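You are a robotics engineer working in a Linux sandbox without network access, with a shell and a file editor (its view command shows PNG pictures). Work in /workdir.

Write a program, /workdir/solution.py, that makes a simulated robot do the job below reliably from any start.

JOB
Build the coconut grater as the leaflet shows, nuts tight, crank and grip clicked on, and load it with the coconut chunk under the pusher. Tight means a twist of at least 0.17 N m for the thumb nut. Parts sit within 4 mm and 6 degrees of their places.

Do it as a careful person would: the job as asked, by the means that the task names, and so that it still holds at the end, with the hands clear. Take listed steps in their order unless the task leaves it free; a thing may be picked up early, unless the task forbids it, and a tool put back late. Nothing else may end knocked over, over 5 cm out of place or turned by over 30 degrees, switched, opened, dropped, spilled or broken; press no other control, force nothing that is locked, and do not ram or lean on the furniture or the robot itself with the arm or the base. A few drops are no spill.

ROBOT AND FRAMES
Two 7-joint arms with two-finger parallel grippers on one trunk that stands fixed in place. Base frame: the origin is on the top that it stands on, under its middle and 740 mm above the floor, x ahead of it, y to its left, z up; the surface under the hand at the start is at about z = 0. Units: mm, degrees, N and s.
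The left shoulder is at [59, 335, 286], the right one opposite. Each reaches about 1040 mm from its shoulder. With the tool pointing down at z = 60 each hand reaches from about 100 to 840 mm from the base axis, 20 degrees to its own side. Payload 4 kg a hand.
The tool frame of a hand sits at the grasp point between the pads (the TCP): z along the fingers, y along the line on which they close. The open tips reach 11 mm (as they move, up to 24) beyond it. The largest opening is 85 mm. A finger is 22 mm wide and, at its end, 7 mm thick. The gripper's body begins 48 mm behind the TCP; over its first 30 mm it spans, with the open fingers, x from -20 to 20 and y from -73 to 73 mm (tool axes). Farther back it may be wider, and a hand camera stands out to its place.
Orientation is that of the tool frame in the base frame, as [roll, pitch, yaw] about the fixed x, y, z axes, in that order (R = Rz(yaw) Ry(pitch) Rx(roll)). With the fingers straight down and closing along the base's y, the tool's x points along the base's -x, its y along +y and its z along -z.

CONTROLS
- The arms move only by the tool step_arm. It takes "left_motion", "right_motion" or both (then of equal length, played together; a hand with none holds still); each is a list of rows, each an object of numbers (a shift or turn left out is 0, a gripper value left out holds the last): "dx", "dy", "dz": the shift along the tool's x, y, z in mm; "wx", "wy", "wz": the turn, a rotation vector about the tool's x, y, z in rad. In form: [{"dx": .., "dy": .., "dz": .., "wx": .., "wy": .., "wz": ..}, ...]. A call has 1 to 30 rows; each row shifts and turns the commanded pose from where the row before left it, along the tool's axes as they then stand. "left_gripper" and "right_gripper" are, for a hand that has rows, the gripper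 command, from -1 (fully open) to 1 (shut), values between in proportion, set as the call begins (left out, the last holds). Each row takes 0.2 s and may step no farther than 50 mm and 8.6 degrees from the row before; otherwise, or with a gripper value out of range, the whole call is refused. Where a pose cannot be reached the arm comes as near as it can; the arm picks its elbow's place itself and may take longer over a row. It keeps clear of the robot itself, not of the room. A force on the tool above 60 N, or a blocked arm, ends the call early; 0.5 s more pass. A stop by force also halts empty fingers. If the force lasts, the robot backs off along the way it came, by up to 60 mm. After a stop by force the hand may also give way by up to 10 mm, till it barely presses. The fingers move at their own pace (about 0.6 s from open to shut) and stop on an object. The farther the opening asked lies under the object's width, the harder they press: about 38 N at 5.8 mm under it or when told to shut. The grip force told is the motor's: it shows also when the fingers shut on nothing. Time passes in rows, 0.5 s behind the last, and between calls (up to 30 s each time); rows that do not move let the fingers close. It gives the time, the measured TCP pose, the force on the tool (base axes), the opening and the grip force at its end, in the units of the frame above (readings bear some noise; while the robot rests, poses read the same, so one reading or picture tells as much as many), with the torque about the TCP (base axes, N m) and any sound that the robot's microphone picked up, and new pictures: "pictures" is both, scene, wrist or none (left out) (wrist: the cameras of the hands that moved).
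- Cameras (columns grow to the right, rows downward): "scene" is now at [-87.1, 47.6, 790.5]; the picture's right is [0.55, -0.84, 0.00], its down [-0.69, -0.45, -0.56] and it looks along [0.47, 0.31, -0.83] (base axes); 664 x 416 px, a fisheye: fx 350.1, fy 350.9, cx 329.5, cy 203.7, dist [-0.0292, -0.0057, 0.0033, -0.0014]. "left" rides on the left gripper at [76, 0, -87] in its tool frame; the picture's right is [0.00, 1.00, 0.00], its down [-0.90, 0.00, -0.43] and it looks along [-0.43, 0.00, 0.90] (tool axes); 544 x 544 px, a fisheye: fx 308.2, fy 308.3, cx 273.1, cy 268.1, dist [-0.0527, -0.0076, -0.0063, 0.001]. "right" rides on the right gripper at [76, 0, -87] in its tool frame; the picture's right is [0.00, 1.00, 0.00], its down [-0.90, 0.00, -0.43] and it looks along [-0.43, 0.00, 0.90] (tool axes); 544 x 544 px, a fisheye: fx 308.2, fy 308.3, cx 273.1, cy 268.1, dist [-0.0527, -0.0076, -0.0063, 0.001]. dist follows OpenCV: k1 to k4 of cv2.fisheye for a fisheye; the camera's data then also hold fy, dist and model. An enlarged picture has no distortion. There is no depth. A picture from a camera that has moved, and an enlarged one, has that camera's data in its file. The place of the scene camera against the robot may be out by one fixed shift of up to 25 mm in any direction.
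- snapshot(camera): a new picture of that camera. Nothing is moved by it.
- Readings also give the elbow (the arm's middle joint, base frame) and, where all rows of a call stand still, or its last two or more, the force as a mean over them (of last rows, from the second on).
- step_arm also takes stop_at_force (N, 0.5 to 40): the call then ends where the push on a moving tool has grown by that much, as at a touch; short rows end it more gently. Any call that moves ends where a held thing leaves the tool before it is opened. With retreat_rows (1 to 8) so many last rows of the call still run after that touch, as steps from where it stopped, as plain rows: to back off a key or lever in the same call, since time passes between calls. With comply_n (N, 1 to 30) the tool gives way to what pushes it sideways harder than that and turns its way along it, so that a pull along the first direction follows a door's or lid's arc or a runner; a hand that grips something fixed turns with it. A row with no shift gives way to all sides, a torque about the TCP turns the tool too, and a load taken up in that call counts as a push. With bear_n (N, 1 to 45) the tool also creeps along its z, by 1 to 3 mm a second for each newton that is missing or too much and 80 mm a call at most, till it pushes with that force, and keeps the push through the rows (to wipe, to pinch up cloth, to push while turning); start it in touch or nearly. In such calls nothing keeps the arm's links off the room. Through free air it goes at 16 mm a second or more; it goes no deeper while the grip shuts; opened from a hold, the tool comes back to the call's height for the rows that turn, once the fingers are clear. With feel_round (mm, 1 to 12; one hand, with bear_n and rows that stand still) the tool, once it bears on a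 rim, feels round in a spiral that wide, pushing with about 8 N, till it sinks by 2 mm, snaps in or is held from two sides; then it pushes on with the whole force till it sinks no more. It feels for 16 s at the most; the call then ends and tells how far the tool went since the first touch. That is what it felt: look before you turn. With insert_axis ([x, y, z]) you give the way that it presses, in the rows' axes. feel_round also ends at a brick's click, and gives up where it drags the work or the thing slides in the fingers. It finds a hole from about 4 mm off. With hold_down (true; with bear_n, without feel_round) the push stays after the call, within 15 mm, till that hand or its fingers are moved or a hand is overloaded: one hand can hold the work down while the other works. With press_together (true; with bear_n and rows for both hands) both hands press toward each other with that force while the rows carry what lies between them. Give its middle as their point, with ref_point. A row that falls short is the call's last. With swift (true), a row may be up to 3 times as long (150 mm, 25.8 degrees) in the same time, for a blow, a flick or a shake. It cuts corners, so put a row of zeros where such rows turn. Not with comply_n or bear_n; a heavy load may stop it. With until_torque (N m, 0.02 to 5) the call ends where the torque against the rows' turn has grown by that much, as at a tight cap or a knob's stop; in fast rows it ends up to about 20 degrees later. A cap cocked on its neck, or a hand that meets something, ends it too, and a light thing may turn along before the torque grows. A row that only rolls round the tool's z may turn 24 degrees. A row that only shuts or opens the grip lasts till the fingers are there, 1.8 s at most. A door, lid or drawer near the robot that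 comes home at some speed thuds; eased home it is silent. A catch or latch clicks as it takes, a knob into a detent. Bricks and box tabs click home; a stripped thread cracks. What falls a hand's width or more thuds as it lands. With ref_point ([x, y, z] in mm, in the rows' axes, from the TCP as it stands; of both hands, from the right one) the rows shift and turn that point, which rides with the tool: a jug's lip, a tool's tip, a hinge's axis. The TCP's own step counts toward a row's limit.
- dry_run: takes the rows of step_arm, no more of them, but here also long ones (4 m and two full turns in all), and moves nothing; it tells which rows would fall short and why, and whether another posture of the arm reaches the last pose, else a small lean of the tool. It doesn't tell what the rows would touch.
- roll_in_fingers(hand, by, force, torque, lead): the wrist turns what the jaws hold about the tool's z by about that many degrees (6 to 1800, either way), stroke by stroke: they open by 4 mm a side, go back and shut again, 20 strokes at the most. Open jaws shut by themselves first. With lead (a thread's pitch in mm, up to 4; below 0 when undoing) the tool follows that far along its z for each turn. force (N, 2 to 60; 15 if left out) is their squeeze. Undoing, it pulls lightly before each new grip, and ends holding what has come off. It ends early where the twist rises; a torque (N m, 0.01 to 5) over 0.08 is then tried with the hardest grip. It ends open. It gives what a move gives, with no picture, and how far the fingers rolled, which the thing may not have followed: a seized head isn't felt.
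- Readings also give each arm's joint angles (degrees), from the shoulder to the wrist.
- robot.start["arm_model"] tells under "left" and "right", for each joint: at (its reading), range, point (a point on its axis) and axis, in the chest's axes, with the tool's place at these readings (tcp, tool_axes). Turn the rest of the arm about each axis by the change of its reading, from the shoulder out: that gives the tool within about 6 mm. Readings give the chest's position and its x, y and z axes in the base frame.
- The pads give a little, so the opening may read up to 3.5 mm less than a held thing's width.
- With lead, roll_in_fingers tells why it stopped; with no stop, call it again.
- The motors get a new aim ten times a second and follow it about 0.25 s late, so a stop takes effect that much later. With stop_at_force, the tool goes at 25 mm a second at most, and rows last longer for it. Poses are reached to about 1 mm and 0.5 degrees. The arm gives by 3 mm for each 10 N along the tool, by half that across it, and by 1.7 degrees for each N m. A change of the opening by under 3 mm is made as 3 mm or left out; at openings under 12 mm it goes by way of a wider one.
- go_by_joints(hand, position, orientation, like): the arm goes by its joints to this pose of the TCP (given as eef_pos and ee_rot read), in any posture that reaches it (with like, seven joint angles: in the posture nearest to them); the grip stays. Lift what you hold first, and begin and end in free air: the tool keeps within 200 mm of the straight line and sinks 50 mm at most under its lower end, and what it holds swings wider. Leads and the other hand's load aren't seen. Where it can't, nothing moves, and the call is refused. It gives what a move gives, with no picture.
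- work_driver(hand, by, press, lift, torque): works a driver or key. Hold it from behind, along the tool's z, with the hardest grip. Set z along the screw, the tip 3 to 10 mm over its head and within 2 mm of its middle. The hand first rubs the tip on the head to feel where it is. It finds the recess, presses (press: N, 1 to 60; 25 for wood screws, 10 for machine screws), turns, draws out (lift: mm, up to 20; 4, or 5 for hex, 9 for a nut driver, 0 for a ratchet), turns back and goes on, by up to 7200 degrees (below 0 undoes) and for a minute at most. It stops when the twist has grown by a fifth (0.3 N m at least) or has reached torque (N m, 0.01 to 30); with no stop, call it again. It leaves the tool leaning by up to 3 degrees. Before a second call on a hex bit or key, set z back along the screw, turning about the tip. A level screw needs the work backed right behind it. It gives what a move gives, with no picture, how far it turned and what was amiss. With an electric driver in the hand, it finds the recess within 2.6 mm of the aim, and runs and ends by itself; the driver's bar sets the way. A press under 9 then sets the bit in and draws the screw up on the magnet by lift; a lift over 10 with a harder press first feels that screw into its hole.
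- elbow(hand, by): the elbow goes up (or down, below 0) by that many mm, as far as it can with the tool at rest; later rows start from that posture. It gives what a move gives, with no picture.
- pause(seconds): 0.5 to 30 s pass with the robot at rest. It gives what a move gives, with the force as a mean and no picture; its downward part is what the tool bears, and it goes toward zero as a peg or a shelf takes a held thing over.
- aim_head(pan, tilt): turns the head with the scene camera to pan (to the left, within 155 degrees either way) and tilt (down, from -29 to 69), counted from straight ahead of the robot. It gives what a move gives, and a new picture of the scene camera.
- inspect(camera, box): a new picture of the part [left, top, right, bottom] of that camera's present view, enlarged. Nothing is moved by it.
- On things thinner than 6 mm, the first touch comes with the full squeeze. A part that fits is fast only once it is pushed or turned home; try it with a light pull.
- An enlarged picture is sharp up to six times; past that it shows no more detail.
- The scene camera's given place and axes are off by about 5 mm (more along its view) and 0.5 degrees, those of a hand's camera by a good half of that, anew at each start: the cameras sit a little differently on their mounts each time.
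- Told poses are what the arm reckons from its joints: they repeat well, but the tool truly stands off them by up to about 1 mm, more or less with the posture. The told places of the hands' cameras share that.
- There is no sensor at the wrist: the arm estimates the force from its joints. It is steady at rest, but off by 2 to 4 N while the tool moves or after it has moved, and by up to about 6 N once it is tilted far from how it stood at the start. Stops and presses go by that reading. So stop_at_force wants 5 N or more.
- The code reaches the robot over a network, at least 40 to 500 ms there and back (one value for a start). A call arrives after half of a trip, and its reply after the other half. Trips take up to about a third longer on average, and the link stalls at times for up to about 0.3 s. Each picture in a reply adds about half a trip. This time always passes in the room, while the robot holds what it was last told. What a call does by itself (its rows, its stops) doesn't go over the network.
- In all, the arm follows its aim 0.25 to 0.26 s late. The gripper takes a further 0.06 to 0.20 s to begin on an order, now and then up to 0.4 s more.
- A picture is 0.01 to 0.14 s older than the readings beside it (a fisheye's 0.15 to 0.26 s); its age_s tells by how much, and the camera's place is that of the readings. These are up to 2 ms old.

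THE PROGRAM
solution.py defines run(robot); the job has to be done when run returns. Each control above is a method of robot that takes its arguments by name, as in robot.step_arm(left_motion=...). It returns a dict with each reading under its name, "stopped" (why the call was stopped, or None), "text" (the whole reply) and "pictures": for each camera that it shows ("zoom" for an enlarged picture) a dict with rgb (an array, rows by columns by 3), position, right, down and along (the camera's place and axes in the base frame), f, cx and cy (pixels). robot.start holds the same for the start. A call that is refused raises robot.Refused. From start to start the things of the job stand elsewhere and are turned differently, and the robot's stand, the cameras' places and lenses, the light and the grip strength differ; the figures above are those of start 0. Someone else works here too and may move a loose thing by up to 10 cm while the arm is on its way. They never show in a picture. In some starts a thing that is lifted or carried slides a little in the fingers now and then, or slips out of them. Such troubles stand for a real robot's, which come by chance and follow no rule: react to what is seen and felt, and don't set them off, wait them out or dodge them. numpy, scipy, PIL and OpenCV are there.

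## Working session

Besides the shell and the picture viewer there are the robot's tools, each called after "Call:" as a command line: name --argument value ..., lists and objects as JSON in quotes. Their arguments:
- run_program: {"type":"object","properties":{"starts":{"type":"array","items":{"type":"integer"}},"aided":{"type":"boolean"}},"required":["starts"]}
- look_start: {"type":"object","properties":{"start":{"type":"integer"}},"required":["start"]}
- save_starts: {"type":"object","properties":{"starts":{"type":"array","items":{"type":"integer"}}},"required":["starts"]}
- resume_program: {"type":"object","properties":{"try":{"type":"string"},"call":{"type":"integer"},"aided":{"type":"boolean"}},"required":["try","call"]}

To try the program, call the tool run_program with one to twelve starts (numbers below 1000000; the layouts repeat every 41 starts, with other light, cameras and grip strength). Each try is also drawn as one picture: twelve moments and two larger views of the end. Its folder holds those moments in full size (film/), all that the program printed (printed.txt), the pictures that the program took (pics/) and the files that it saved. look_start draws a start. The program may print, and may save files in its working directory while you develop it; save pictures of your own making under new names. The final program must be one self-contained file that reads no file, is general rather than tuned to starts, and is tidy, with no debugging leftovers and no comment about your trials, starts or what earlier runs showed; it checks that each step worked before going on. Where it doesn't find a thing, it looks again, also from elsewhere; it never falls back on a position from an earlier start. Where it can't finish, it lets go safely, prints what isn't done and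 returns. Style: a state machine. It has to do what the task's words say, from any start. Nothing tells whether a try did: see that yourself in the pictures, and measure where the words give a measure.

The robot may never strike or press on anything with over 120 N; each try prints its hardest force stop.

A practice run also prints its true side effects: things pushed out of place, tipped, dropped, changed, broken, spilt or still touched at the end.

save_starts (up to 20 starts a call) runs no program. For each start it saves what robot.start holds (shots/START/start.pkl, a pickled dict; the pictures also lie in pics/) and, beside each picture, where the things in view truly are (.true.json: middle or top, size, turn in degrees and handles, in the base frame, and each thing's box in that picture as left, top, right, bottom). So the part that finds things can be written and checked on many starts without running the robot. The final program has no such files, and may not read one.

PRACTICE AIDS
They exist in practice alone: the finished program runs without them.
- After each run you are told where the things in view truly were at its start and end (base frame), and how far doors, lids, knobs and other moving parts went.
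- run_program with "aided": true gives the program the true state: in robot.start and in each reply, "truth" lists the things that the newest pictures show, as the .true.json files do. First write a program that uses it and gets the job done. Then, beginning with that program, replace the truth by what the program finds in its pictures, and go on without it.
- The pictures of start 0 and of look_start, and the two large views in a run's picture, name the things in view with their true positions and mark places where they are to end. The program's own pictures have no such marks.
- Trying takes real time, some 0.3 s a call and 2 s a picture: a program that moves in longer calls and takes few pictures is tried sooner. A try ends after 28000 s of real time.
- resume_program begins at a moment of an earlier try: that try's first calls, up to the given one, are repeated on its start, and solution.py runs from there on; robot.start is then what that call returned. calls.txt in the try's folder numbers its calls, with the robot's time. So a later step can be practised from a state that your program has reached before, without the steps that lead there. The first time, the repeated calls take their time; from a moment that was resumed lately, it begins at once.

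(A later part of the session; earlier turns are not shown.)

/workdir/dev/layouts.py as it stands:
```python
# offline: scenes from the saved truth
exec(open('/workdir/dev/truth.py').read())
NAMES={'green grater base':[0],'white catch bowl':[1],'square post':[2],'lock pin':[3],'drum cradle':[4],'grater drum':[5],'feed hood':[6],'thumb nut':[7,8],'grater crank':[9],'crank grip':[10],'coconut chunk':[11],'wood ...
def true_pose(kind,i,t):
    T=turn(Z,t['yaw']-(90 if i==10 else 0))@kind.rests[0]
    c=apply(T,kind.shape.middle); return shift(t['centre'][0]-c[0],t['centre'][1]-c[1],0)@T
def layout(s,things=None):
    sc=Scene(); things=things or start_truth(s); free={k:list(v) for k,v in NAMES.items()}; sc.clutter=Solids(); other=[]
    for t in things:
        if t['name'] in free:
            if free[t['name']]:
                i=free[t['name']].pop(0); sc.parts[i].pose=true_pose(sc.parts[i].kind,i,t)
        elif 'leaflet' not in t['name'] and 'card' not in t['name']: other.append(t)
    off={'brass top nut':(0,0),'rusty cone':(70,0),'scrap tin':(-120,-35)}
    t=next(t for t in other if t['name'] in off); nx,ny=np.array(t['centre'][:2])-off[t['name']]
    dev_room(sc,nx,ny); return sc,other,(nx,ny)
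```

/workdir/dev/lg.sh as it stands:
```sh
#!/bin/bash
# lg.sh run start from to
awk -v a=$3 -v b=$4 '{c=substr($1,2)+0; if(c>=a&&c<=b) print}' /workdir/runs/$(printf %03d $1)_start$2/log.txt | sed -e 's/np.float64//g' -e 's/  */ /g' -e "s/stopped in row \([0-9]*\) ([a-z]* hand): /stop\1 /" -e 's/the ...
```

```bash
cd /workdir && cp -r src src_v5 && dev/lg.sh 40 0 495 600 200 | head -120
```

```text
[495 986s] step left 10 {'t_force': 10} [434.5, 164.7, 220.3] F [-3.3, -0.6, 0.3] w 62.1 0.0 
[496 988s] step left 3 {'gripper': 1.0} [434.4, 164.9, 220.6] F [-3.8, -1.0, -0.2] w 42.1 37.3 
[497 989s] step left 5 {} [434.8, 164.8, 220.5] F [-6.3, -0.4, 16.6] w 42.1 38.1 
[497 989s] ALIGN crank right 0.7 [0.03, 0.28, -0.96]
[498 989s] locate crank 0.76 d[ 0.5 0.2 -0.1] r[-0.6 0. -0.1] err[ 0.1 1.6 -1.6] y-5.0 t89 #139
[498 989s] locate group 0.50 d[ 0. 0. -0.] r[ 0. 0.1 -0.2] #140
[498 989s] locate group 0.61 d[0.1 0.7 0.2] r[-0.7 0.4 0.8] #141
[498 989s] locate drum 0.83 d[-0.2 0.7 0.3] r[-0.6 -0. -0.6] err[-0.5 1.3 -1.6] y178.0 t90 #142
[498 989s] locate drum 0.83 d[ 0. -0. 0.1] r[ 0. -0. -0.] err[-0.5 1.2 -1.5] y178.0 t90 #143
[498 989s] INSERT crank 
[500 995s] step right 12 {'t_force': 8} [433.5, 89.8, 166.2] F [-1.6, -5.3, -0.3] w 23.7 37.6 
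[500 995s] CLICK crank 
[501 996s] step right 3 {} [433.6, 90.7, 166.0] F [-2.3, -8.6, 0.0] w 23.7 37.5 
[502 997s] step right 3 {} [434.5, 91.8, 165.8] F [-2.8, -12.0, 0.4] w 23.9 37.7 
[503 998s] step right 3 {} [434.8, 92.6, 165.4] F [-2.8, -15.1, 1.1] w 23.9 38.1 
[504 1000s] step right 3 {} [435.1, 93.6, 165.4] F [-2.1, -17.6, 1.8] w 23.9 37.9 
[505 1001s] step right 3 {} [435.4, 94.5, 165.3] F [-2.3, -19.6, 2.2] w 23.9 37.6 
[506 1002s] step right 3 {} [435.7, 95.5, 165.2] F [-2.2, -21.7, 2.5] w 23.9 37.8 
[507 1003s] step right 3 {} [436.1, 97.2, 165.8] F [-2.7, -23.8, 3.2] w 23.9 38.0 ['heard: snap']
[508 1006s] step right 8 {} [433.3, 90.1, 165.4] F [3.6, 1.5, -5.4] w 23.7 38.1 
[508 1006s] RELEASE crank 
[515 1021s] step left 21 {'t_force': 25} [435.2, 219.0, 312.3] F [-2.9, 0.1, -1.5] w 61.2 0.1 
[515 1021s] VERIFY crank 
[516 1021s] locate group 0.49 d[-0.2 -0.1 -0. ] r[ 0.1 -0.4 -0.1] #144
[516 1021s] locate group 0.47 d[0.2 0.3 0.1] r[-0.4 0.2 0.6] #145
[516 1021s] locate group 0.42 d[0.1 0.6 0.2] r[-0.6 0. 0.1] #146
[516 1021s] locate crank 0.55 d[ 1.2 -0.5 0.6] r[-0. -3.1 0.4] err[-30.9 0.4 -28.5] y-1.0 t90 #147
[516 1021s] CHOOSE 
[516 1021s] APPROACH crank grip 
[520 1040s] GRASP crank grip right 8.4 [0.2, 0.09, -0.98]
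[522 1041s] locate grip 0.87 d[ 0.4 -1.4 -0.3] r[ 0. -0. 0.8] err[1.3 0. 0.1] y24.0 t88 #148
[524 1043s] locate grip 0.82 d[ 0.7 -0.3 -0.2] r[ 0. -0. -0.7] err[ 1.8 -0. -0.2] y24.0 t88 #149
[525 1046s] step right 10 {'t_force': 10} [193.2, -7.0, 26.9] F [0.2, -0.3, 0.1] w 34.7 0.2 
[526 1047s] step right 3 {'gripper': 1.0} [193.2, -7.0, 27.1] F [0.1, 0.0, 0.6] w 20.0 38.0 
[526 1047s] LIFT crank grip 
[528 1052s] CARRY crank grip 
[529 1052s] locate grip 0.78 d[ 0.4 -0.2 0. ] r[-0.1 0.1 -0.4] err[ 1.5 0.1 -0.6] y15.0 t88 #150
[532 1066s] STEADY crank grip 
[534 1072s] step left 3 {'gripper': -0.45} [435.9, 217.4, 311.9] F [-3.0, 1.8, 0.2] w 61.2 0.1 
[535 1072s] locate base 0.84 d[-0.2 -0.1 0.1] r[0. 0. 0.] err[-0. 1. -0.3] y-91.0 t0 #151
[536 1074s] step left 6 {} [434.6, 187.0, 259.8] F [-3.0, 0.2, -1.7] w 61.2 0.1 
[537 1076s] step left 9 {'t_force': 10} [433.9, 164.4, 220.5] F [-3.3, 1.7, -1.9] w 61.2 0.0 
[538 1078s] step left 3 {'gripper': 1.0} [434.2, 164.6, 220.8] F [-2.6, 1.3, -1.2] w 42.1 38.1 
[539 1079s] step left 5 {} [434.7, 164.5, 221.0] F [-5.7, 2.1, 16.1] w 42.1 37.8 
[539 1079s] ALIGN crank grip right 2.0 [-0.19, 0.25, -0.95]
[540 1079s] locate grip 0.80 d[-0.1 -0.1 0.6] r[ 0.8 -0.1 -0.5] err[ 0.4 1.2 -1.1] y1.0 t90 #152
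[540 1079s] locate group 0.16 d[-0. 0. 0.] r[-0.1 -0.1 0.1] #153
[540 1079s] locate group 0.23 d[0.1 0. 0. ] r[-0. 0.1 0.6] #154
[540 1079s] locate group 0.48 d[0. 0.6 0.2] r[-0.6 0. 0. ] #155
[540 1079s] locate crank 0.58 d[-0.1 0.1 -0. ] r[0.2 2.3 0.1] err[-33.6 1. -29.3] y-1.0 t90 #156
[540 1079s] locate crank 0.60 d[ 0. -0. -0.1] r[ 0. -0. 0.] err[-33.6 1. -29.4] y-1.0 t90 #157
[540 1079s] INSERT crank grip 
[542 1085s] step right 15 {'t_force': 8} [437.8, 86.1, 95.3] F [0.1, -1.0, 0.0] w 20.0 37.6 ['stop15 force
[542 1085s] CLICK crank grip 
[543 1087s] step right 3 {} [437.4, 87.0, 95.8] F [1.6, -3.2, -0.7] w 20.0 37.6 
[544 1088s] step right 3 {} [438.0, 89.0, 95.7] F [2.6, -5.4, -0.5] w 20.0 37.6 
[545 1089s] step right 3 {} [438.7, 90.1, 95.5] F [2.4, -7.3, 0.2] w 20.0 38.0 
[546 1090s] step right 3 {} [439.3, 91.3, 95.2] F [2.2, -9.4, 0.6] w 20.0 37.9 
[547 1091s] step right 3 {} [439.8, 92.8, 95.5] F [2.6, -11.8, 1.2] w 20.0 37.2 
[548 1093s] step right 3 {} [440.6, 93.9, 95.2] F [1.8, -14.0, 2.2] w 20.0 37.5 
[549 1094s] step right 3 {} [441.0, 95.0, 95.5] F [2.7, -16.0, 1.6] w 20.0 37.6 
[550 1095s] step right 3 {} [441.8, 96.0, 95.3] F [2.4, -18.6, 2.6] w 20.0 37.3 
[551 1096s] step right 3 {} [442.0, 96.3, 95.3] F [1.7, -21.7, 3.3] w 20.0 37.4 
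[552 1097s] step right 3 {} [442.4, 96.8, 95.3] F [0.9, -26.0, 4.4] w 20.0 38.0 
[553 1098s] step right 3 {} [442.7, 97.2, 95.3] F [0.1, -30.1, 5.7] w 20.0 38.1 
[554 1100s] step right 3 {} [442.8, 97.7, 95.3] F [-0.6, -34.8, 7.0] w 20.0 38.0 
[555 1101s] step right 3 {} [443.1, 98.3, 95.5] F [-0.4, -37.2, 8.7] w 20.0 38.0 
[556 1102s] step right 3 {} [443.5, 100.0, 95.4] F [-0.5, -39.2, 8.1] w 20.0 37.1 
[557 1105s] step right 11 {} [436.1, 87.1, 94.9] F [1.2, -1.8, -1.8] w 20.0 37.7 
[558 1107s] step right 5 {'t_force': 8} [435.9, 78.7, 95.2] F [1.0, -0.1, 0.9] w 20.0 37.6 
[558 1107s] !! click: the crank grip does not click on
[558 1107s] RECOVER crank grip 
[559 1108s] step right 5 {'t_force': 25} [437.3, 55.8, 96.2] F [0.7, 0.1, -2.2] w 20.0 37.4 
[560 1111s] step right 14 {'t_force': 25} [448.4, 58.9, 140.0] F [1.3, -1.8, -0.7] w 0.0 30.5 ['heard: thud', 'stop10 the held thing left the tool; the commanded pose is now th']
[567 1124s] step left 21 {'t_force': 25} [435.7, 217.5, 311.9] F [-2.8, 1.2, -1.1] w 61.2 0.1 
[567 1124s] CHOOSE 
[567 1124s] APPROACH crank grip 
[569 1131s] GRASP crank grip right 1.5 [-0.21, 0.49, -0.85]
[571 1132s] locate grip 0.50 d[0.8 7.1 0.1] r[ 0. -0. 5.5] err[122.7 -24.4 113.6] y180.0 t88 #158
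[571 1132s] !! grasp: the crank grip is not where it was
[571 1132s] RECOVER crank grip 
[573 1134s] step right 1 {'t_force': 25} [470.4, 3.2, 228.8] F [0.8, -1.0, -0.8] w 34.7 0.0 
[573 1134s] CHOOSE 
[573 1134s] SEARCH 
[577 1141s] blob [524. 127.] 180 grip 0.45 err[191.8 30.7 0.5] y180.0 t88 #159
[578 1141s] blob [324. 87.] 148 grip 1.05 err[ 0.7 -1.5 0.4] y180.0 t88 #160
[579 1141s] blob [ 390. -167.] 25 grip 0.50 err[ 60.4 -241.2 11.6] y180.0 t88 #161
[579 1141s] CHOOSE 
[579 1141s] APPROACH crank grip 
[581 1149s] GRASP crank grip right 5.8 [0.09, 0.45, -0.89]
[583 1150s] locate grip 0.97 d[-0.3 -0.1 -0.4] r[-0. 0. -0.1] err[ 0.3 -1.6 -0. ] y180.0 t88 #162
[585 1152s] locate grip 0.97 d[ 0.1 0. -0.4] r[ 0. -0. 0.] err[ 0.4 -1.6 -0.4] y180.0 t88 #163
[586 1155s] step right 10 {'t_force': 10} [324.8, 85.0, 27.4] F [0.8, 1.5, -1.0] w 34.7 0.0 
[587 1157s] step right 3 {'gripper': 1.0} [326.1, 84.6, 27.2] F [1.1, 2.1, 0.1] w 21.2 38.0 
[587 1157s] LIFT crank grip 
[589 1161s] CARRY crank grip 
[590 1161s] locate grip 0.83 d[ 0.6 -0.6 -0.9] r[-0.1 -0.1 0. ] err[-0.7 -1.7 -1.6] y179.0 t88 #164
[592 1166s] go right dq 24 off 9.0 [ 2. 47. -48. 96. 12. 54. 29.] [372.2, -11.2, 118.9] ['heard: thud', 'stopped (right hand): the held thing left the tool; the commanded pose is now the measured']
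[592 1166s] !! carry: the right arm was stopped on its way
[592 1166s] RECOVER crank grip 
[593 1168s] CHOOSE 
[593 1168s] SEARCH 
[596 1170s] blob [ 243. -198.] 921 grip 0.13 err[-43.9 -88.2 11.6] y-65.0 t87 #165
[597 1170s] blob [ 453. -176.] 164 grip 0.54 err[ 175.5 -124.3 0.5] y-65.0 t87 #166
[598 1170s] blob [ 380. -172.] 112 grip 0.55 err[ 113.9 -108.6 0.5] y-65.0 t87 #167
[599 1170s] blob [272. -73.] 109 grip 1.02 err[ 0.9 -0.6 0.5] y-65.0 t87 #168
[599 1170s] CHOOSE 
[599 1170s] APPROACH crank grip 
```

```bash
cd /workdir && cat dev/sheet.py && ls dev && ls runs | tail -12
```

```text
import sys,glob,cv2,numpy as np
fs=[f for a in sys.argv[3:] for f in sorted(glob.glob(a))]
cols,size=int(sys.argv[1]),int(sys.argv[2]); ims=[]
for f in fs:
    i=cv2.imread(f); s=size/max(i.shape[:2]); i=cv2.resize(i,None,fx=s,fy=s,interpolation=cv2.INTER_AREA)
    c=np.zeros((size,size,3),np.uint8); c[:i.shape[0],:i.shape[1]]=i[:size,:size]
    cv2.putText(c,f.split('/')[-1][:-4],(3,14),0,0.45,(255,0,255),1); ims.append(c)
while len(ims)%cols: ims.append(ims[0]*0)
cv2.imwrite('/workdir/pics/a.jpg',np.vstack([np.hstack(ims[i:i+cols]) for i in range(0,len(ims),cols)]),[1,88]); print(len(fs))
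base.py
build.py
common.py
dims.pkl
dims.py
dims2.pkl
e1.py
e10.py
e11.py
e12.py
e13.py
e14.py
e15.py
e16.py
e17.py
e2.py
e20.py
e21.py
e3.py
e4.py
e5.py
e6.py
e7.py
e8.py
e9.py
fake.py
fit2.py
fitdims.py
fitfinger.py
hook.py
k_job_old.txt
kin.py
layouts.py
lg.sh
load.py
load2.py
ortho.py
sheet.py
t1.py
t10.py
t11.py
t12.py
t13.py
t14.py
t15.py
t16.py
t17.py
t18.py
t19.py
t2.py
t20.py
t21.py
t22.py
t23.py
t24.py
t25.py
t26.py
t27.py
t28.py
t3.py
t30.py
t31.py
t32.py
t4.py
t5.py
t6.py
t7.py
t8.py
t9.py
truth.py
util.py
039_start12
039_start4
039_start7
039_start9
040_start0
040_start1
040_start12
040_start13
040_start22
040_start4
040_start7
040_start9
```

```bash
cd /workdir && python3 dev/sheet.py 3 470 runs/040_start0/L147* runs/040_start0/L156* runs/040_start0/L143* runs/040_start0/L151* $(ls runs/040_start12/L*crank* | tail -1) $(ls runs/040_start22/L*crank* | tail -1)
```

```text
6
```

View /workdir/pics/a.jpg

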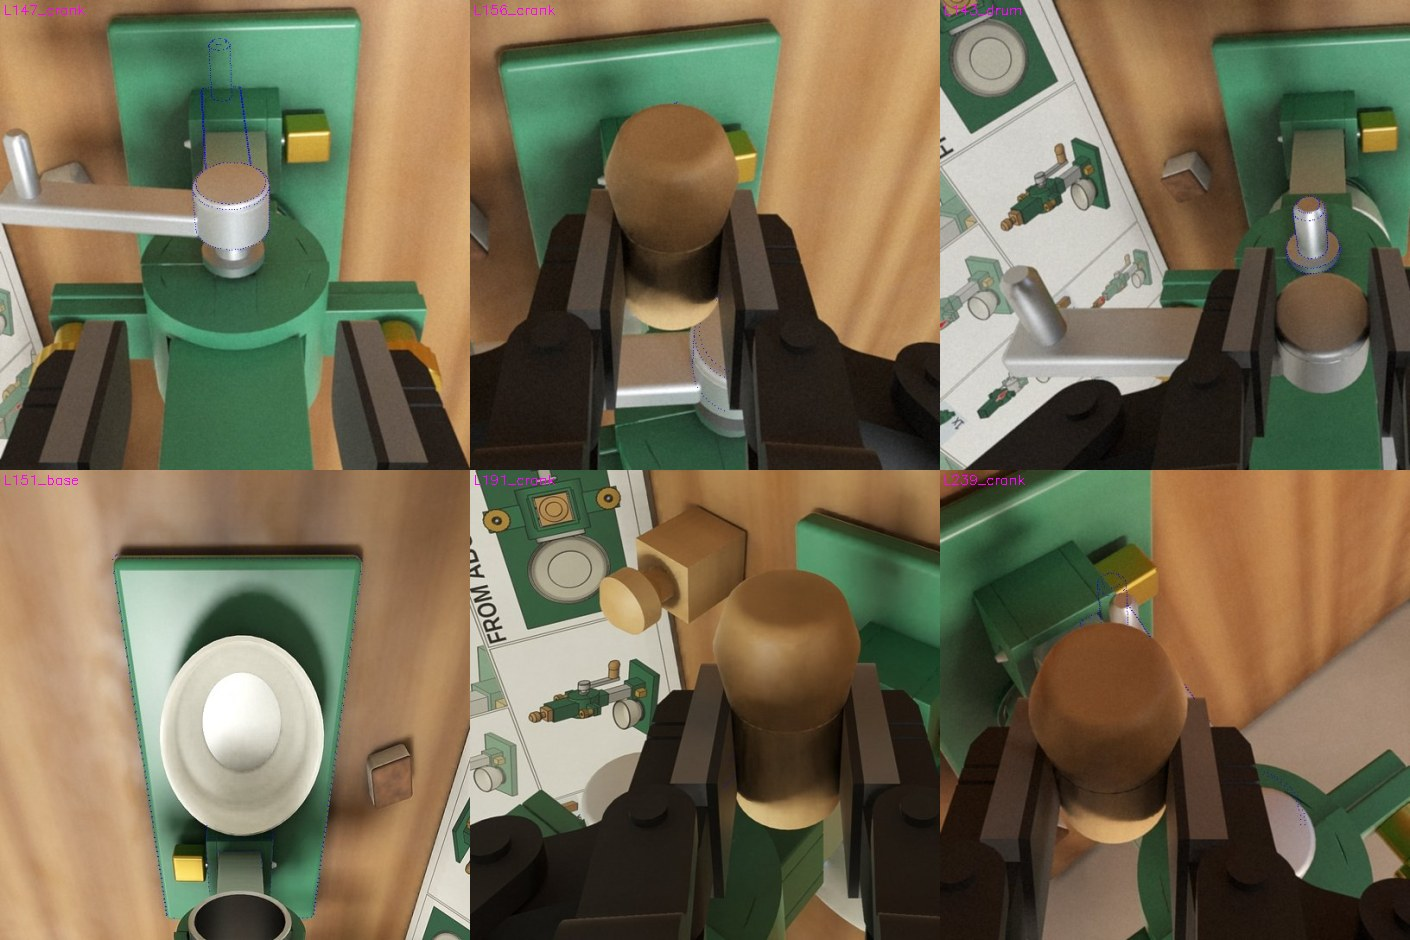

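```bash
cd /workdir && dev/lg.sh 40 12 375 450 190 | grep -v "^.*go " | head -90; echo ------; dev/lg.sh 40 9 214 260 190 | head -50
```

```text
[375 823s] step right 3 {'gripper': 1.0} [171.1, -53.5, 33.3] F [1.1, -1.8, -2.1] w 24.8 33.0 
[375 823s] LIFT thumb nut 
[377 828s] CARRY thumb nut 
[378 828s] locate nut 0.95 d[ 0.3 -0.5 0.3] r[-0.6 -0.1 0. ] err[-0.1 -1.1 -0.1] y-93.0 t1 #123
[381 835s] ALIGN thumb nut right 0.9 [-0.0, -0.0, -1.0]
[382 835s] locate base 0.68 d[ 1.1 -0.4 -0.1] r[-0. 0. -0.2] err[-1.1 -2.4 -0. ] y-91.0 t0 #124
[383 835s] locate nut 0.96 d[-0.3 -0.4 0.7] r[-0.1 -0.1 0. ] err[-1.1 -0.8 0.4] y-122.0 t0 #125
[383 835s] locate group 0.56 d[-0.2 -0.1 0. ] r[ 0. -0.5 -0.6] #126
[383 835s] locate group 0.74 d[-0.2 0. -0. ] r[-0.2 0.3 -0.8] #127
[383 835s] locate cradle 0.79 d[0.3 0.4 0. ] r[-0.1 0.1 0.3] err[-2.7 -1.7 -0.9] y-93.0 t0 #128
[383 835s] INSERT thumb nut 
[385 841s] step right 14 {'t_force': 8} [480.0, 65.3, 202.1] F [-0.1, -2.2, 0.6] w 24.8 33.0 ['stop9 force
[385 841s] !! insert: the thumb nut stopped 12 mm short of its seat
[385 841s] RECOVER thumb nut 
[386 842s] step right 2 {'t_force': 25} [478.0, 65.0, 210.1] F [1.0, -1.6, -2.5] w 24.8 32.4 
[387 846s] step right 14 {'t_force': 25} [461.7, 56.1, 275.3] F [0.4, -1.0, -3.1] w 24.8 32.8 
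[387 846s] CARRY thumb nut 
[388 846s] locate nut 0.98 d[ 0.3 0.7 -0.3] r[ 0.1 -0.1 -0. ] err[-0.4 -1.2 0.6] y-91.0 t0 #129
[390 851s] ALIGN thumb nut right 0.3 [-0.0, 0.0, -1.0]
[391 851s] locate base 0.63 d[ 0. -0. 0.1] r[-0. 0. -0.4] err[-1.1 -2.4 0. ] y-91.0 t0 #130
[392 851s] locate nut 0.97 d[-0. -0.3 0.7] r[-0. -0.1 0. ] err[-0.8 -1.3 1.3] y-122.0 t1 #131
[392 851s] locate group 0.65 d[-0.3 -0.2 -0. ] r[ 0.3 -0.6 -0.6] #132
[392 851s] locate group 0.74 d[ 0. 0.1 -0.1] r[-0.7 0.3 -0.6] #133
[392 851s] locate cradle 0.85 d[0.1 0.7 0. ] r[-0.1 0. 0.5] err[-2. -1.7 -0.9] y-92.0 t0 #134
[392 851s] INSERT thumb nut 
[394 857s] step right 14 {'t_force': 8} [480.0, 65.3, 200.7] F [1.4, -2.8, 0.1] w 24.8 32.8 ['stop9 force
[394 857s] !! insert: the thumb nut stopped 11 mm short of its seat
[394 857s] RECOVER thumb nut 
[395 858s] step right 3 {'t_force': 25} [477.7, 65.2, 211.1] F [0.9, -1.6, -2.1] w 24.8 32.9 
[396 862s] step right 14 {'t_force': 25} [461.0, 56.3, 275.4] F [1.4, -0.9, -2.4] w 24.8 32.4 
[396 862s] CARRY thumb nut 
[397 862s] locate nut 0.98 d[ 0.3 0.3 -0.4] r[ 0.1 0.1 -0. ] err[ 0.2 -1.2 1.1] y-91.0 t0 #135
[399 867s] ALIGN thumb nut right 0.3 [-0.0, -0.01, -1.0]
[400 867s] locate base 0.69 d[0.8 0.1 0.2] r[0. 0. 0.4] err[-0.3 -2.3 0.2] y-91.0 t0 #136
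[401 867s] locate nut 0.98 d[-0. 0.2 0.4] r[ 0. -0.2 -0. ] err[-0.4 -1. 0.5] y-121.0 t1 #137
[401 867s] locate group 0.64 d[-0.3 -0.2 0.1] r[ 0.6 -0.7 -0.6] #138
[401 867s] locate group 0.75 d[-0.2 0.4 0.1] r[-1. 0.2 0. ] #139
[401 867s] locate cradle 0.91 d[0.1 0.7 0. ] r[-0.1 0. 0.5] err[-1.5 -1.8 -0.6] y-92.0 t0 #140
[401 867s] INSERT thumb nut 
[403 874s] step right 14 {'t_force': 8} [479.3, 67.0, 201.2] F [1.6, -1.3, 1.2] w 24.8 33.0 ['stop9 force
[403 874s] !! insert: the thumb nut stopped 11 mm short of its seat
[403 874s] RECOVER thumb nut 
[404 875s] step right 3 {'t_force': 25} [477.0, 66.7, 211.1] F [1.2, -2.0, -2.7] w 24.8 32.4 
[405 879s] step right 14 {'t_force': 25} [460.7, 58.2, 276.3] F [1.0, -0.7, -2.4] w 24.8 32.9 
[405 879s] CARRY thumb nut 
[406 879s] locate nut 0.98 d[-0.1 -0.1 -0.6] r[ 0. 0.1 -0. ] err[-0.2 -0.4 0.8] y-90.0 t1 #141
[408 883s] ALIGN thumb nut right 0.3 [-0.0, -0.01, -1.0]
[409 883s] locate base 0.72 d[-0.5 -0.1 0.1] r[-0. -0. 0.] err[-0.7 -2.4 0.3] y-91.0 t0 #142
[410 883s] locate nut 0.97 d[-0.5 -0.3 0.9] r[ 0. -0.1 -0.1] err[-1.4 -0.6 1.3] y-120.0 t1 #143
[410 883s] locate group 0.53 d[-0.2 -0.2 0.1] r[ 0.8 -0.6 -0.2] #144
[410 883s] locate group 0.72 d[-0.3 0.5 0.1] r[-1.2 0.1 -0. ] #145
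[410 883s] locate cradle 0.85 d[-0.2 0.8 0. ] r[-0.1 -0. 0.4] err[-1.9 -2. -0.5] y-91.0 t0 #146
[410 883s] INSERT thumb nut 
[412 890s] step right 14 {'t_force': 8} [481.1, 66.5, 197.9] F [1.7, -0.3, 0.2] w 24.8 33.3 ['stop10 force
[412 890s] SCREW thumb nut 
------
[214 482s] step right 3 {'gripper': 1.0} [136.9, 210.0, 35.2] F [-0.1, -0.7, 0.0] w 56.0 43.6 
[214 482s] LIFT drum cradle 
[216 487s] CARRY drum cradle 
[217 487s] locate cradle 0.90 d[ 1.3 -0.6 -0.1] r[-0.5 0.2 -0.5] err[ 0.4 0.4 -0.5] y3.0 t0 #88
[218 489s] ALIGN drum cradle right 0.6 [0.14, 0.23, -0.96]
[219 489s] locate base 0.77 d[ 3. -0.5 -0. ] r[ 0. -0. -0.1] err[1.4 0.1 0. ] y-30.0 t0 #89
[220 489s] locate cradle 0.80 d[-0.7 -0.1 -0.4] r[-0.4 -0.2 0.1] err[ 1.1 0.3 -0. ] y-30.0 t1 #90
[220 489s] locate post 0.00 d[0. 0. 0.] r[ 0. -0. -0.] err[ 0.9 0.1 -1.3] y-30.0 t0 #91
[220 489s] locate post 0.00 d[0. 0. 0.] r[0. 0. 0.] err[ 0.8 0. -0.5] y-30.0 t0 #92
[220 489s] INSERT drum cradle 
[222 494s] step right 13 {'t_force': 8} [424.3, 142.4, 153.0] F [-0.4, -0.1, -1.0] w 56.0 43.5 ['stop6 force
[222 494s] !! insert: the drum cradle stopped 16 mm short of its seat
[222 494s] RECOVER drum cradle 
[223 495s] step right 2 {'t_force': 25} [424.4, 141.5, 162.6] F [-1.1, -0.2, -3.1] w 56.0 43.4 
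[224 498s] step right 14 {'t_force': 25} [406.1, 109.4, 218.6] F [0.6, 0.4, -2.1] w 56.0 43.6 
[224 498s] CARRY drum cradle 
[225 498s] locate cradle 0.79 d[ 0. -1. -0.] r[ 1.7 -0.9 0.2] err[ 0.2 -1.2 0.8] y-30.0 t5 #93
[226 500s] ALIGN drum cradle right 0.5 [0.13, 0.21, -0.97]
[227 500s] locate base 0.73 d[ 0.4 -0. 0.2] r[0. 0. 0.] err[1.8 0.1 0.2] y-30.0 t0 #94
[228 500s] locate cradle 0.77 d[ 0.3 -0.3 0.2] r[0. 0.1 0.1] err[ 0.2 -0.8 0.5] y-30.0 t3 #95
[228 500s] locate post 0.00 d[0. 0. 0.] r[-0. -0. 0.] err[ 1.4 0.1 -1.1] y-30.0 t0 #96
[228 500s] locate post 0.00 d[0. 0. 0.] r[-0. -0. 0.] err[ 1.2 0. -0.3] y-30.0 t0 #97
[228 500s] INSERT drum cradle 
[230 504s] step right 13 {'t_force': 8} [425.1, 143.8, 153.6] F [0.9, 0.2, -2.8] w 56.0 43.2 ['stop7 force
[230 504s] !! insert: the drum cradle stopped 17 mm short of its seat
[230 504s] RECOVER drum cradle 
[231 505s] step right 2 {'t_force': 25} [425.4, 144.4, 162.1] F [1.3, -0.5, -3.8] w 56.0 44.3 
[232 509s] step right 14 {'t_force': 25} [408.0, 114.8, 219.5] F [0.3, 0.0, -2.1] w 56.0 44.1 
[232 509s] CARRY drum cradle 
[233 509s] locate cradle 0.83 d[-0.2 0.3 -0.6] r[ 0.4 -0.5 -0.2] err[-0. -1. 0.6] y-31.0 t3 #98
[234 510s] ALIGN drum cradle right 0.5 [0.12, 0.2, -0.97]
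[235 510s] locate base 0.76 d[-0.2 0.1 0. ] r[ 0. -0. -0.] err[1.6 0.2 0.3] y-30.0 t0 #99
[236 510s] locate cradle 0.78 d[ 0.3 -0.1 -0. ] r[-0.2 0. 0. ] err[-0.2 -1.2 0. ] y-30.0 t2 #100
[236 510s] locate post 0.00 d[0. 0. 0.] r[-0. -0. 0.] err[ 1.2 0.2 -1.1] y-30.0 t0 #101
[236 510s] locate post 0.00 d[0. 0. 0.] r[-0. -0. 0.] err[ 1. 0.1 -0.2] y-30.0 t0 #102
[236 510s] INSERT drum cradle 
[238 516s] step right 13 {'t_force': 8} [424.7, 143.1, 137.8] F [0.3, -0.3, 0.9] w 56.0 43.8 ['stop13 force
[239 517s] RELEASE drum cradle 
[243 524s] VERIFY drum cradle 
[244 524s] locate group 0.85 d[-0.4 -0.1 0.2] r[ 0.2 -0.4 -0.2] #103
[244 524s] locate cradle 0.86 d[-0.2 -0. 0.4] r[-0.1 0.3 -0. ] err[ 0.9 -0.1 -0.2] y-30.0 t0 #104
[244 524s] CHOOSE 
[244 524s] APPROACH grater drum 
[246 529s] GRASP grater drum right 2.0 [0.0, -0.71, -0.71]
[248 531s] locate drum 0.92 d[-0.5 1.3 0. ] r[0. 0. 0.] err[ 0.8 -0.2 0.3] y-152.0 t0 #105
[250 534s] locate drum 0.92 d[-0.3 0.4 0. ] r[0. 0. 0.] err[0.6 0.2 0.3] y-152.0 t0 #106
[251 536s] step right 9 {'t_force': 10} [437.7, -171.7, 92.7] F [-0.2, 3.3, 0.3] w 32.5 0.0 
[252 538s] step right 3 {'gripper': 1.0} [437.8, -171.7, 93.7] F [-0.9, 2.7, 1.3] w 12.0 43.8 
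[252 538s] LIFT grater drum 
[254 542s] CARRY grater drum 
```

```bash
cd /workdir && dev/lg.sh 40 12 560 640 170 | head -50; echo -----; dev/lg.sh 40 13 140 240 210 | awk '!/REFUSED/ || n++<4' | head -40; grep -c REFUSED runs/040_start*/log.txt
```

```text
[560 1214s] locate grip 0.76 d[ 0.3 -0.5 -0. ] r[-0.2 0.2 0.7] err[-1.4 -1.3 0.8] y-179.0 t88 #165
[562 1220s] STEADY crank grip 
[563 1223s] go left dq 42 off 5.0 [ -1. -2. -5. 84. -16. 80. -42.] [443.2, 217.8, 464.3] []
[565 1228s] step left 3 {'gripper': -0.45} [428.0, 124.9, 312.3] F [-0.1, 1.0, 1.7] w 61.2 0.1 
[566 1228s] locate base 0.82 d[-0.1 0.6 -0. ] r[ 0. -0. -0.] err[-0.2 -0.5 0. ] y-91.0 t0 #166
[567 1230s] step left 6 {} [426.5, 95.6, 260.1] F [-0.3, -0.1, 1.2] w 61.2 0.0 
[568 1232s] step left 9 {'t_force': 10} [425.9, 72.9, 221.0] F [1.4, 1.1, 1.1] w 61.2 0.0 
[569 1234s] step left 3 {'gripper': 1.0} [426.3, 73.1, 221.3] F [1.5, 1.0, 1.2] w 42.1 32.6 
[570 1236s] step left 5 {} [427.3, 72.7, 221.2] F [-0.2, 3.0, 16.5] w 42.1 33.1 
[570 1236s] ALIGN crank grip right 1.2 [-0.2, 0.28, -0.94]
[571 1236s] locate grip 0.77 d[-0.6 0.1 0.5] r[0.2 0.1 0.1] err[-1.6 1.8 0.7] y-7.0 t91 #167
[571 1236s] locate group 0.13 d[0. 0. 0.] r[-0.1 0. -0. ] #168
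[571 1236s] locate group 0.17 d[-0. 0. 0.] r[-0.1 -0.2 -0.9] #169
[571 1236s] locate group 0.05 d[-0.1 -0. 0. ] r[-0. 0. -0.1] #170
[571 1236s] locate crank 0.49 d[0.2 0.1 0. ] r[-0. -0.1 0.2] err[-3.2 3.5 1.4] y17.0 t91 #171
[571 1236s] locate crank 0.47 d[0.2 0.1 0. ] r[-0.2 -5.7 0.2] err[-1.1 3.4 1.5] y17.0 t91 #172
[571 1236s] locate crank 0.49 d[ 0.5 -0. -0.1] r[ 0. -0. 0.] err[-0.6 3.4 1.4] y17.0 t91 #173
[571 1236s] INSERT crank grip 
[573 1240s] step right 15 {'t_force': 8} [434.4, -24.4, 97.6] F [0.1, 0.0, -0.6] w 20.2 32.7 ['stop6 force
[573 1240s] !! insert: the crank grip stopped 20 mm short of its seat
[573 1240s] RECOVER crank grip 
[574 1242s] step right 3 {'t_force': 25} [433.7, -36.4, 97.1] F [-0.2, -0.7, -3.0] w 20.2 33.2 
[575 1245s] step right 14 {'t_force': 25} [443.4, -32.1, 164.0] F [1.1, -0.2, -1.6] w 20.2 32.6 
[578 1253s] step left 21 {'t_force': 25} [428.5, 124.8, 313.0] F [-1.5, 0.6, 1.1] w 61.2 0.0 
[578 1253s] CARRY crank grip 
[579 1253s] locate grip 0.77 d[-0.1 0.6 0.1] r[0.1 0.1 0.2] err[-1.7 1.7 1.2] y6.0 t89 #174
[585 1267s] STEADY crank grip 
[586 1270s] go left dq 42 off 5.1 [ -1. -2. -5. 84. -16. 80. -42.] [443.7, 218.5, 464.2] []
[588 1275s] step left 3 {'gripper': -0.45} [427.7, 125.8, 312.3] F [-0.4, 2.2, 0.1] w 61.2 0.1 
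[589 1275s] locate base 0.78 d[ 0. 0.2 -0.1] r[-0. -0. 0.] err[-0.2 -0.3 -0. ] y-91.0 t0 #175
[590 1277s] step left 6 {} [427.1, 95.7, 260.5] F [-1.6, 0.4, 1.4] w 61.2 0.1 
[591 1280s] step left 10 {'t_force': 10} [426.7, 74.0, 221.6] F [0.3, 1.3, 2.1] w 61.2 0.0 
[592 1282s] step left 3 {'gripper': 1.0} [426.9, 74.0, 221.7] F [0.9, 1.1, 1.5] w 42.1 33.2 
[593 1283s] step left 5 {} [427.6, 73.8, 221.7] F [-1.8, 2.4, 17.1] w 42.1 33.0 
[593 1283s] ALIGN crank grip right 1.5 [-0.13, 0.24, -0.96]
[594 1283s] locate grip 0.78 d[-0.2 -0.1 0.1] r[-0.1 0.1 -0. ] err[-1.6 1.1 0.8] y6.0 t89 #176
[594 1283s] locate group 0.14 d[ 0. -0. -0.] r[0.2 0. 0.1] #177
[594 1283s] locate group 0.09 d[-0.1 -0. -0. ] r[-0. -0. -0.7] #178
[594 1283s] locate group 0.03 d[-0. -0. -0.] r[ 0. -0. -0.] #179
[594 1283s] locate crank 0.34 d[0.2 0.1 0. ] r[-0. 0.3 0.1] err[-3.1 3.6 1.5] y7.0 t91 #180
[594 1283s] locate crank 0.35 d[0.3 0.1 0. ] r[ 2.5 78.1 -1.3] err[-38.6 5.2 27.3] y7.0 t91 #181
[594 1283s] locate crank 0.69 d[ 0.5 -0. -0.1] r[ 0. -0. 0.] err[-2. 3.6 1.2] y7.0 t91 #182
[594 1283s] INSERT crank grip 
[596 1289s] step right 15 {'t_force': 8} [435.4, -8.5, 98.3] F [0.7, -1.4, -0.3] w 20.2 32.3 ['stop12 force
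[596 1289s] CLICK crank grip 
[597 1291s] step right 3 {} [435.1, -7.4, 98.1] F [1.3, -4.4, 1.1] w 20.2 32.8 
[598 1292s] step right 3 {} [435.4, -5.2, 98.0] F [0.0, -5.8, 1.7] w 20.2 33.2 
[599 1293s] step right 3 {} [435.1, -3.8, 97.9] F [-0.1, -7.7, 1.9] w 20.2 33.2 
[600 1295s] step right 3 {} [435.2, -3.3, 97.8] F [-0.3, -11.2, 2.9] w 20.2 32.9 
[601 1296s] step right 3 {} [435.4, -1.9, 97.6] F [0.1, -12.8, 3.0] w 20.2 32.9 
-----
[141 356s] VERIFY lock pin 
[142 356s] locate pin 0.72 d[ 0.1 -0.1 0.8] r[ 0.4 -0.2 -0.1] err[ 2.6 2.5 -0.9] y-91.0 t3 #68
[142 356s] CHOOSE 
[142 356s] APPROACH drum cradle 
[142 356s] REFUSED go_by_joints it found no way there; nothing moved
[142 356s] REFUSED go_by_joints it found no way there; nothing moved
[142 356s] REFUSED go_by_joints it found no way there; nothing moved
[147 374s] REFUSED go_by_joints it found no way there; nothing moved
[150 384s] go right dq 25 off 4.1 [ 2. 3. -5. 88. -28. 93. 97.] [359.5, -148.7, 430.0] []
[153 395s] go right dq 52 off 4.1 [ 5. -4. -0. 75. -13. 95. 53.] [392.8, -231.5, 511.6] []
[167 446s] !! approach: there is no way to the drum cradle
[167 446s] RECOVER drum cradle 
[168 448s] CHOOSE 
[168 448s] APPROACH drum cradle 
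[174 468s] go right dq 26 off 7.4 [ 13. 1. -21. 104. -43. 61. -54.] [282.0, 47.0, 390.0] []
[180 485s] go right dq 30 off 4.5 [ -1. -2. 1. 77. -20. 98. -30.] [384.3, -233.9, 493.7] []
[188 511s] go right dq 41 off 9.2 [ 15. 1. -19. 105. -43. 61. 81.] [281.7, 46.4, 390.2] []
[195 530s] go right dq 20 off 6.2 [ 4. 1. -21. 76. -1. 79. 18.] [455.5, -141.8, 497.5] []
[203 555s] go right dq 38 off 6.4 [ -3. 0. -8. 91. -29. 88. -5.] [359.5, -148.7, 430.1] []
[209 576s] go right dq 24 off 4.4 [ 15. -2. 6. 92. -25. 86. 15.] [359.9, -148.7, 430.2] []
[211 582s] go right dq 53 off 5.4 [ 7. -4. 2. 75. -12. 95. 53.] [393.0, -232.3, 511.3] []
[240 682s] go right dq 24 off 5.4 [ 6. 3. -0. 88. -28. 93. 30.] [360.1, -149.4, 430.4] []
runs/040_start0/log.txt:0
runs/040_start1/log.txt:0
runs/040_start12/log.txt:0
runs/040_start13/log.txt:672
runs/040_start22/log.txt:0
runs/040_start4/log.txt:0
runs/040_start7/log.txt:0
runs/040_start9/log.txt:0
```

```bash
cd /workdir && dev/lg.sh 40 12 601 700 170 | grep -v "locate group" | tail -32; cat dev/fake.py | head -60; cat dev/t32.py | head -30
```

```text
[634 1367s] locate base 0.82 d[ 0.4 1.7 -0.2] r[-0. 0. 0.4] err[-0.8 -0.5 -0.2] y-91.0 t0 #184
[635 1370s] step left 6 {} [427.8, 98.0, 259.4] F [-0.8, 0.8, 1.2] w 61.2 0.2 
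[636 1372s] step left 10 {'t_force': 10} [427.4, 75.5, 221.1] F [1.0, 0.9, 0.3] w 61.2 0.0 
[637 1374s] step left 3 {'gripper': 1.0} [427.4, 75.7, 221.4] F [0.7, 0.8, 0.2] w 42.1 32.3 
[638 1376s] step left 5 {} [427.6, 75.6, 221.3] F [-0.9, 1.6, 16.4] w 42.1 33.0 
[638 1376s] ALIGN crank grip right 6.2 [0.6, 0.17, -0.78]
[639 1376s] locate grip 0.77 d[-1.3 0.9 1.7] r[0.4 0.1 0.1] err[-1.1 2.5 -1. ] y177.0 t90 #185
[639 1376s] locate crank 0.00 d[0. 0. 0.] r[-0. 0. -0.] err[-2.1 2.3 1.3] y5.0 t90 #189
[639 1376s] locate crank 0.00 d[0. 0. 0.] r[ 0. -0. -0.] err[-5.4 2.4 1.1] y5.0 t90 #190
[639 1376s] locate crank 0.00 d[0. 0. 0.] r[ 0. -0. 0.] err[-0.9 2.4 1.1] y5.0 t90 #191
[639 1376s] !! align: the grater is not where it was
[639 1376s] RECOVER crank grip 
[642 1384s] step left 21 {'t_force': 25} [426.3, 126.2, 305.3] F [-0.5, 1.3, 2.1] w 61.2 0.0 
[642 1384s] CARRY crank grip 
[643 1384s] locate grip 0.80 d[-0.5 -0.3 0.6] r[0.3 0.1 0.4] err[-1.4 2.2 -0.6] y177.0 t90 #192
[643 1384s] !! carry: there is no way to carry the crank grip
[643 1384s] RECOVER crank grip 
[643 1384s] CARRY crank grip 
[644 1384s] locate grip 0.79 d[-0.2 -0.1 0.1] r[0.1 0.1 0.1] err[-1.6 2.1 -0.5] y177.0 t90 #193
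[644 1384s] !! carry: there is no way to carry the crank grip
[644 1384s] RECOVER crank grip 
[644 1384s] CARRY crank grip 
[645 1384s] locate grip 0.81 d[-0.1 -0.1 0.1] r[0. 0.1 0. ] err[-1.7 2. -0.4] y177.0 t90 #194
[645 1384s] !! carry: there is no way to carry the crank grip
[645 1384s] RECOVER crank grip 
[645 1384s] CARRY crank grip 
[646 1384s] locate grip 0.81 d[-0. -0.1 0. ] r[-0.1 0.1 -0. ] err[-1.7 2. -0.3] y177.0 t90 #195
[646 1384s] !! carry: there is no way to carry the crank grip
[646 1384s] RECOVER crank grip 
[646 1384s] !! DEV LIMIT
[646 1384s] end; cpu 187 s
[647 1384s] audit bowl[-2,0,0] y84 t0 post[0,1,0] y-180 t0 pin[-1,-3,1] y0 t3 cradle[-1,1,0] y0 t0 drum[1,1,1] y-88 t90 hood[0,0,1] y0 t0 nut[-1,1,1] y156 t0 nut[-1,1,1] 
# offline helpers: a scene from start 0's fitted poses, arms without a robot
class FakeRobot:
    class Refused(Exception): pass
    def __init__(s,start): s.start=start
def start0_poses(sc):
    P=sc.parts; k=lambda i:P[i].kind
    up=lambda x,y,a=0:shift(x,y,0)@turn(Z,a)
    poses=[up(435,200.1,-91.1),up(436.9,444.1),up(529.1,353,112.4),up(160.3,171)@k(3).rests[0]@turn(Y,180),up(294.7,297.4,20.1),up(387.5,-48.5),up(261.2,448,122.9),
      up(367.3,56.3),up(304,-87),up(257,7.3,54.3)@k(9).rests[0],up(208.9,-0.2,-66)@k(10).rests[0],up(530.7,202.7,-72),up(465.2,1,170.9)]
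    for p,T in zip(P,poses): p.pose=T
def dev_room(sc,nx,ny):
    ys=np.arange(ny-318,ny+712,3); sc.furnish(ys,np.full(len(ys),nx+207.))
    sc.clutter=Solids().add(shift(nx,ny),[box((-42,-172,0),(82,-48,162)),rod(14,0,22),rod(17,0,53,70,0),box((-172,-87,0),(-68,17,23)),rod(17,0,55,-110,-180),box((-45,-255,0),(55,-215,40))])
exec(open('/workdir/dev/load.py').read()); exec(open('/workdir/dev/fake.py').read()); exec(open('/workdir/dev/layouts.py').read())
s,i=int(sys.argv[1]),int(sys.argv[2])
link=Link(FakeRobot(pickle.load(open(f'shots/{s}/start.pkl','rb')))); arms=[Arm(link,'left'),Arm(link,'right')]
sc,_,n=layout(s); print(n)
for p in sc.parts: p.lost=False; print(p.kind.label,p.middle.round(),end='; ')
print()
for name,scene in(('now',sc),('then',sc.ahead(sc.parts[i]))):
    p=scene.parts[i]; w=table_ways(scene,p,p.kind.grasps); print(name,len(w.paths),np.isfinite(w.prices).sum(),[f.cheapest().min() for f in Planner(scene,p,arms).fetchings()])
    for k in np.argsort(w.prices)[:6]: print(w.prices[k].round(1),w.paths[k,1,:3,2],w.paths[k,1,:3,0])
    for nm,so in(('stand',STAND),('furn',scene.furniture),('clut',scene.clutter),('loose',scene.solids(lambda q:not q.fitted and q is not p)),('built',scene.built())):
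        r=room_for(w.paths,hand_spheres(32),so); print(nm,(r>0).sum(),r.max().round(),room_for(w.paths[:,1:],cover(p.kind.solids,inverse(p.kind.grasps[0].tool)),so)[w.grasp==0].max())
```

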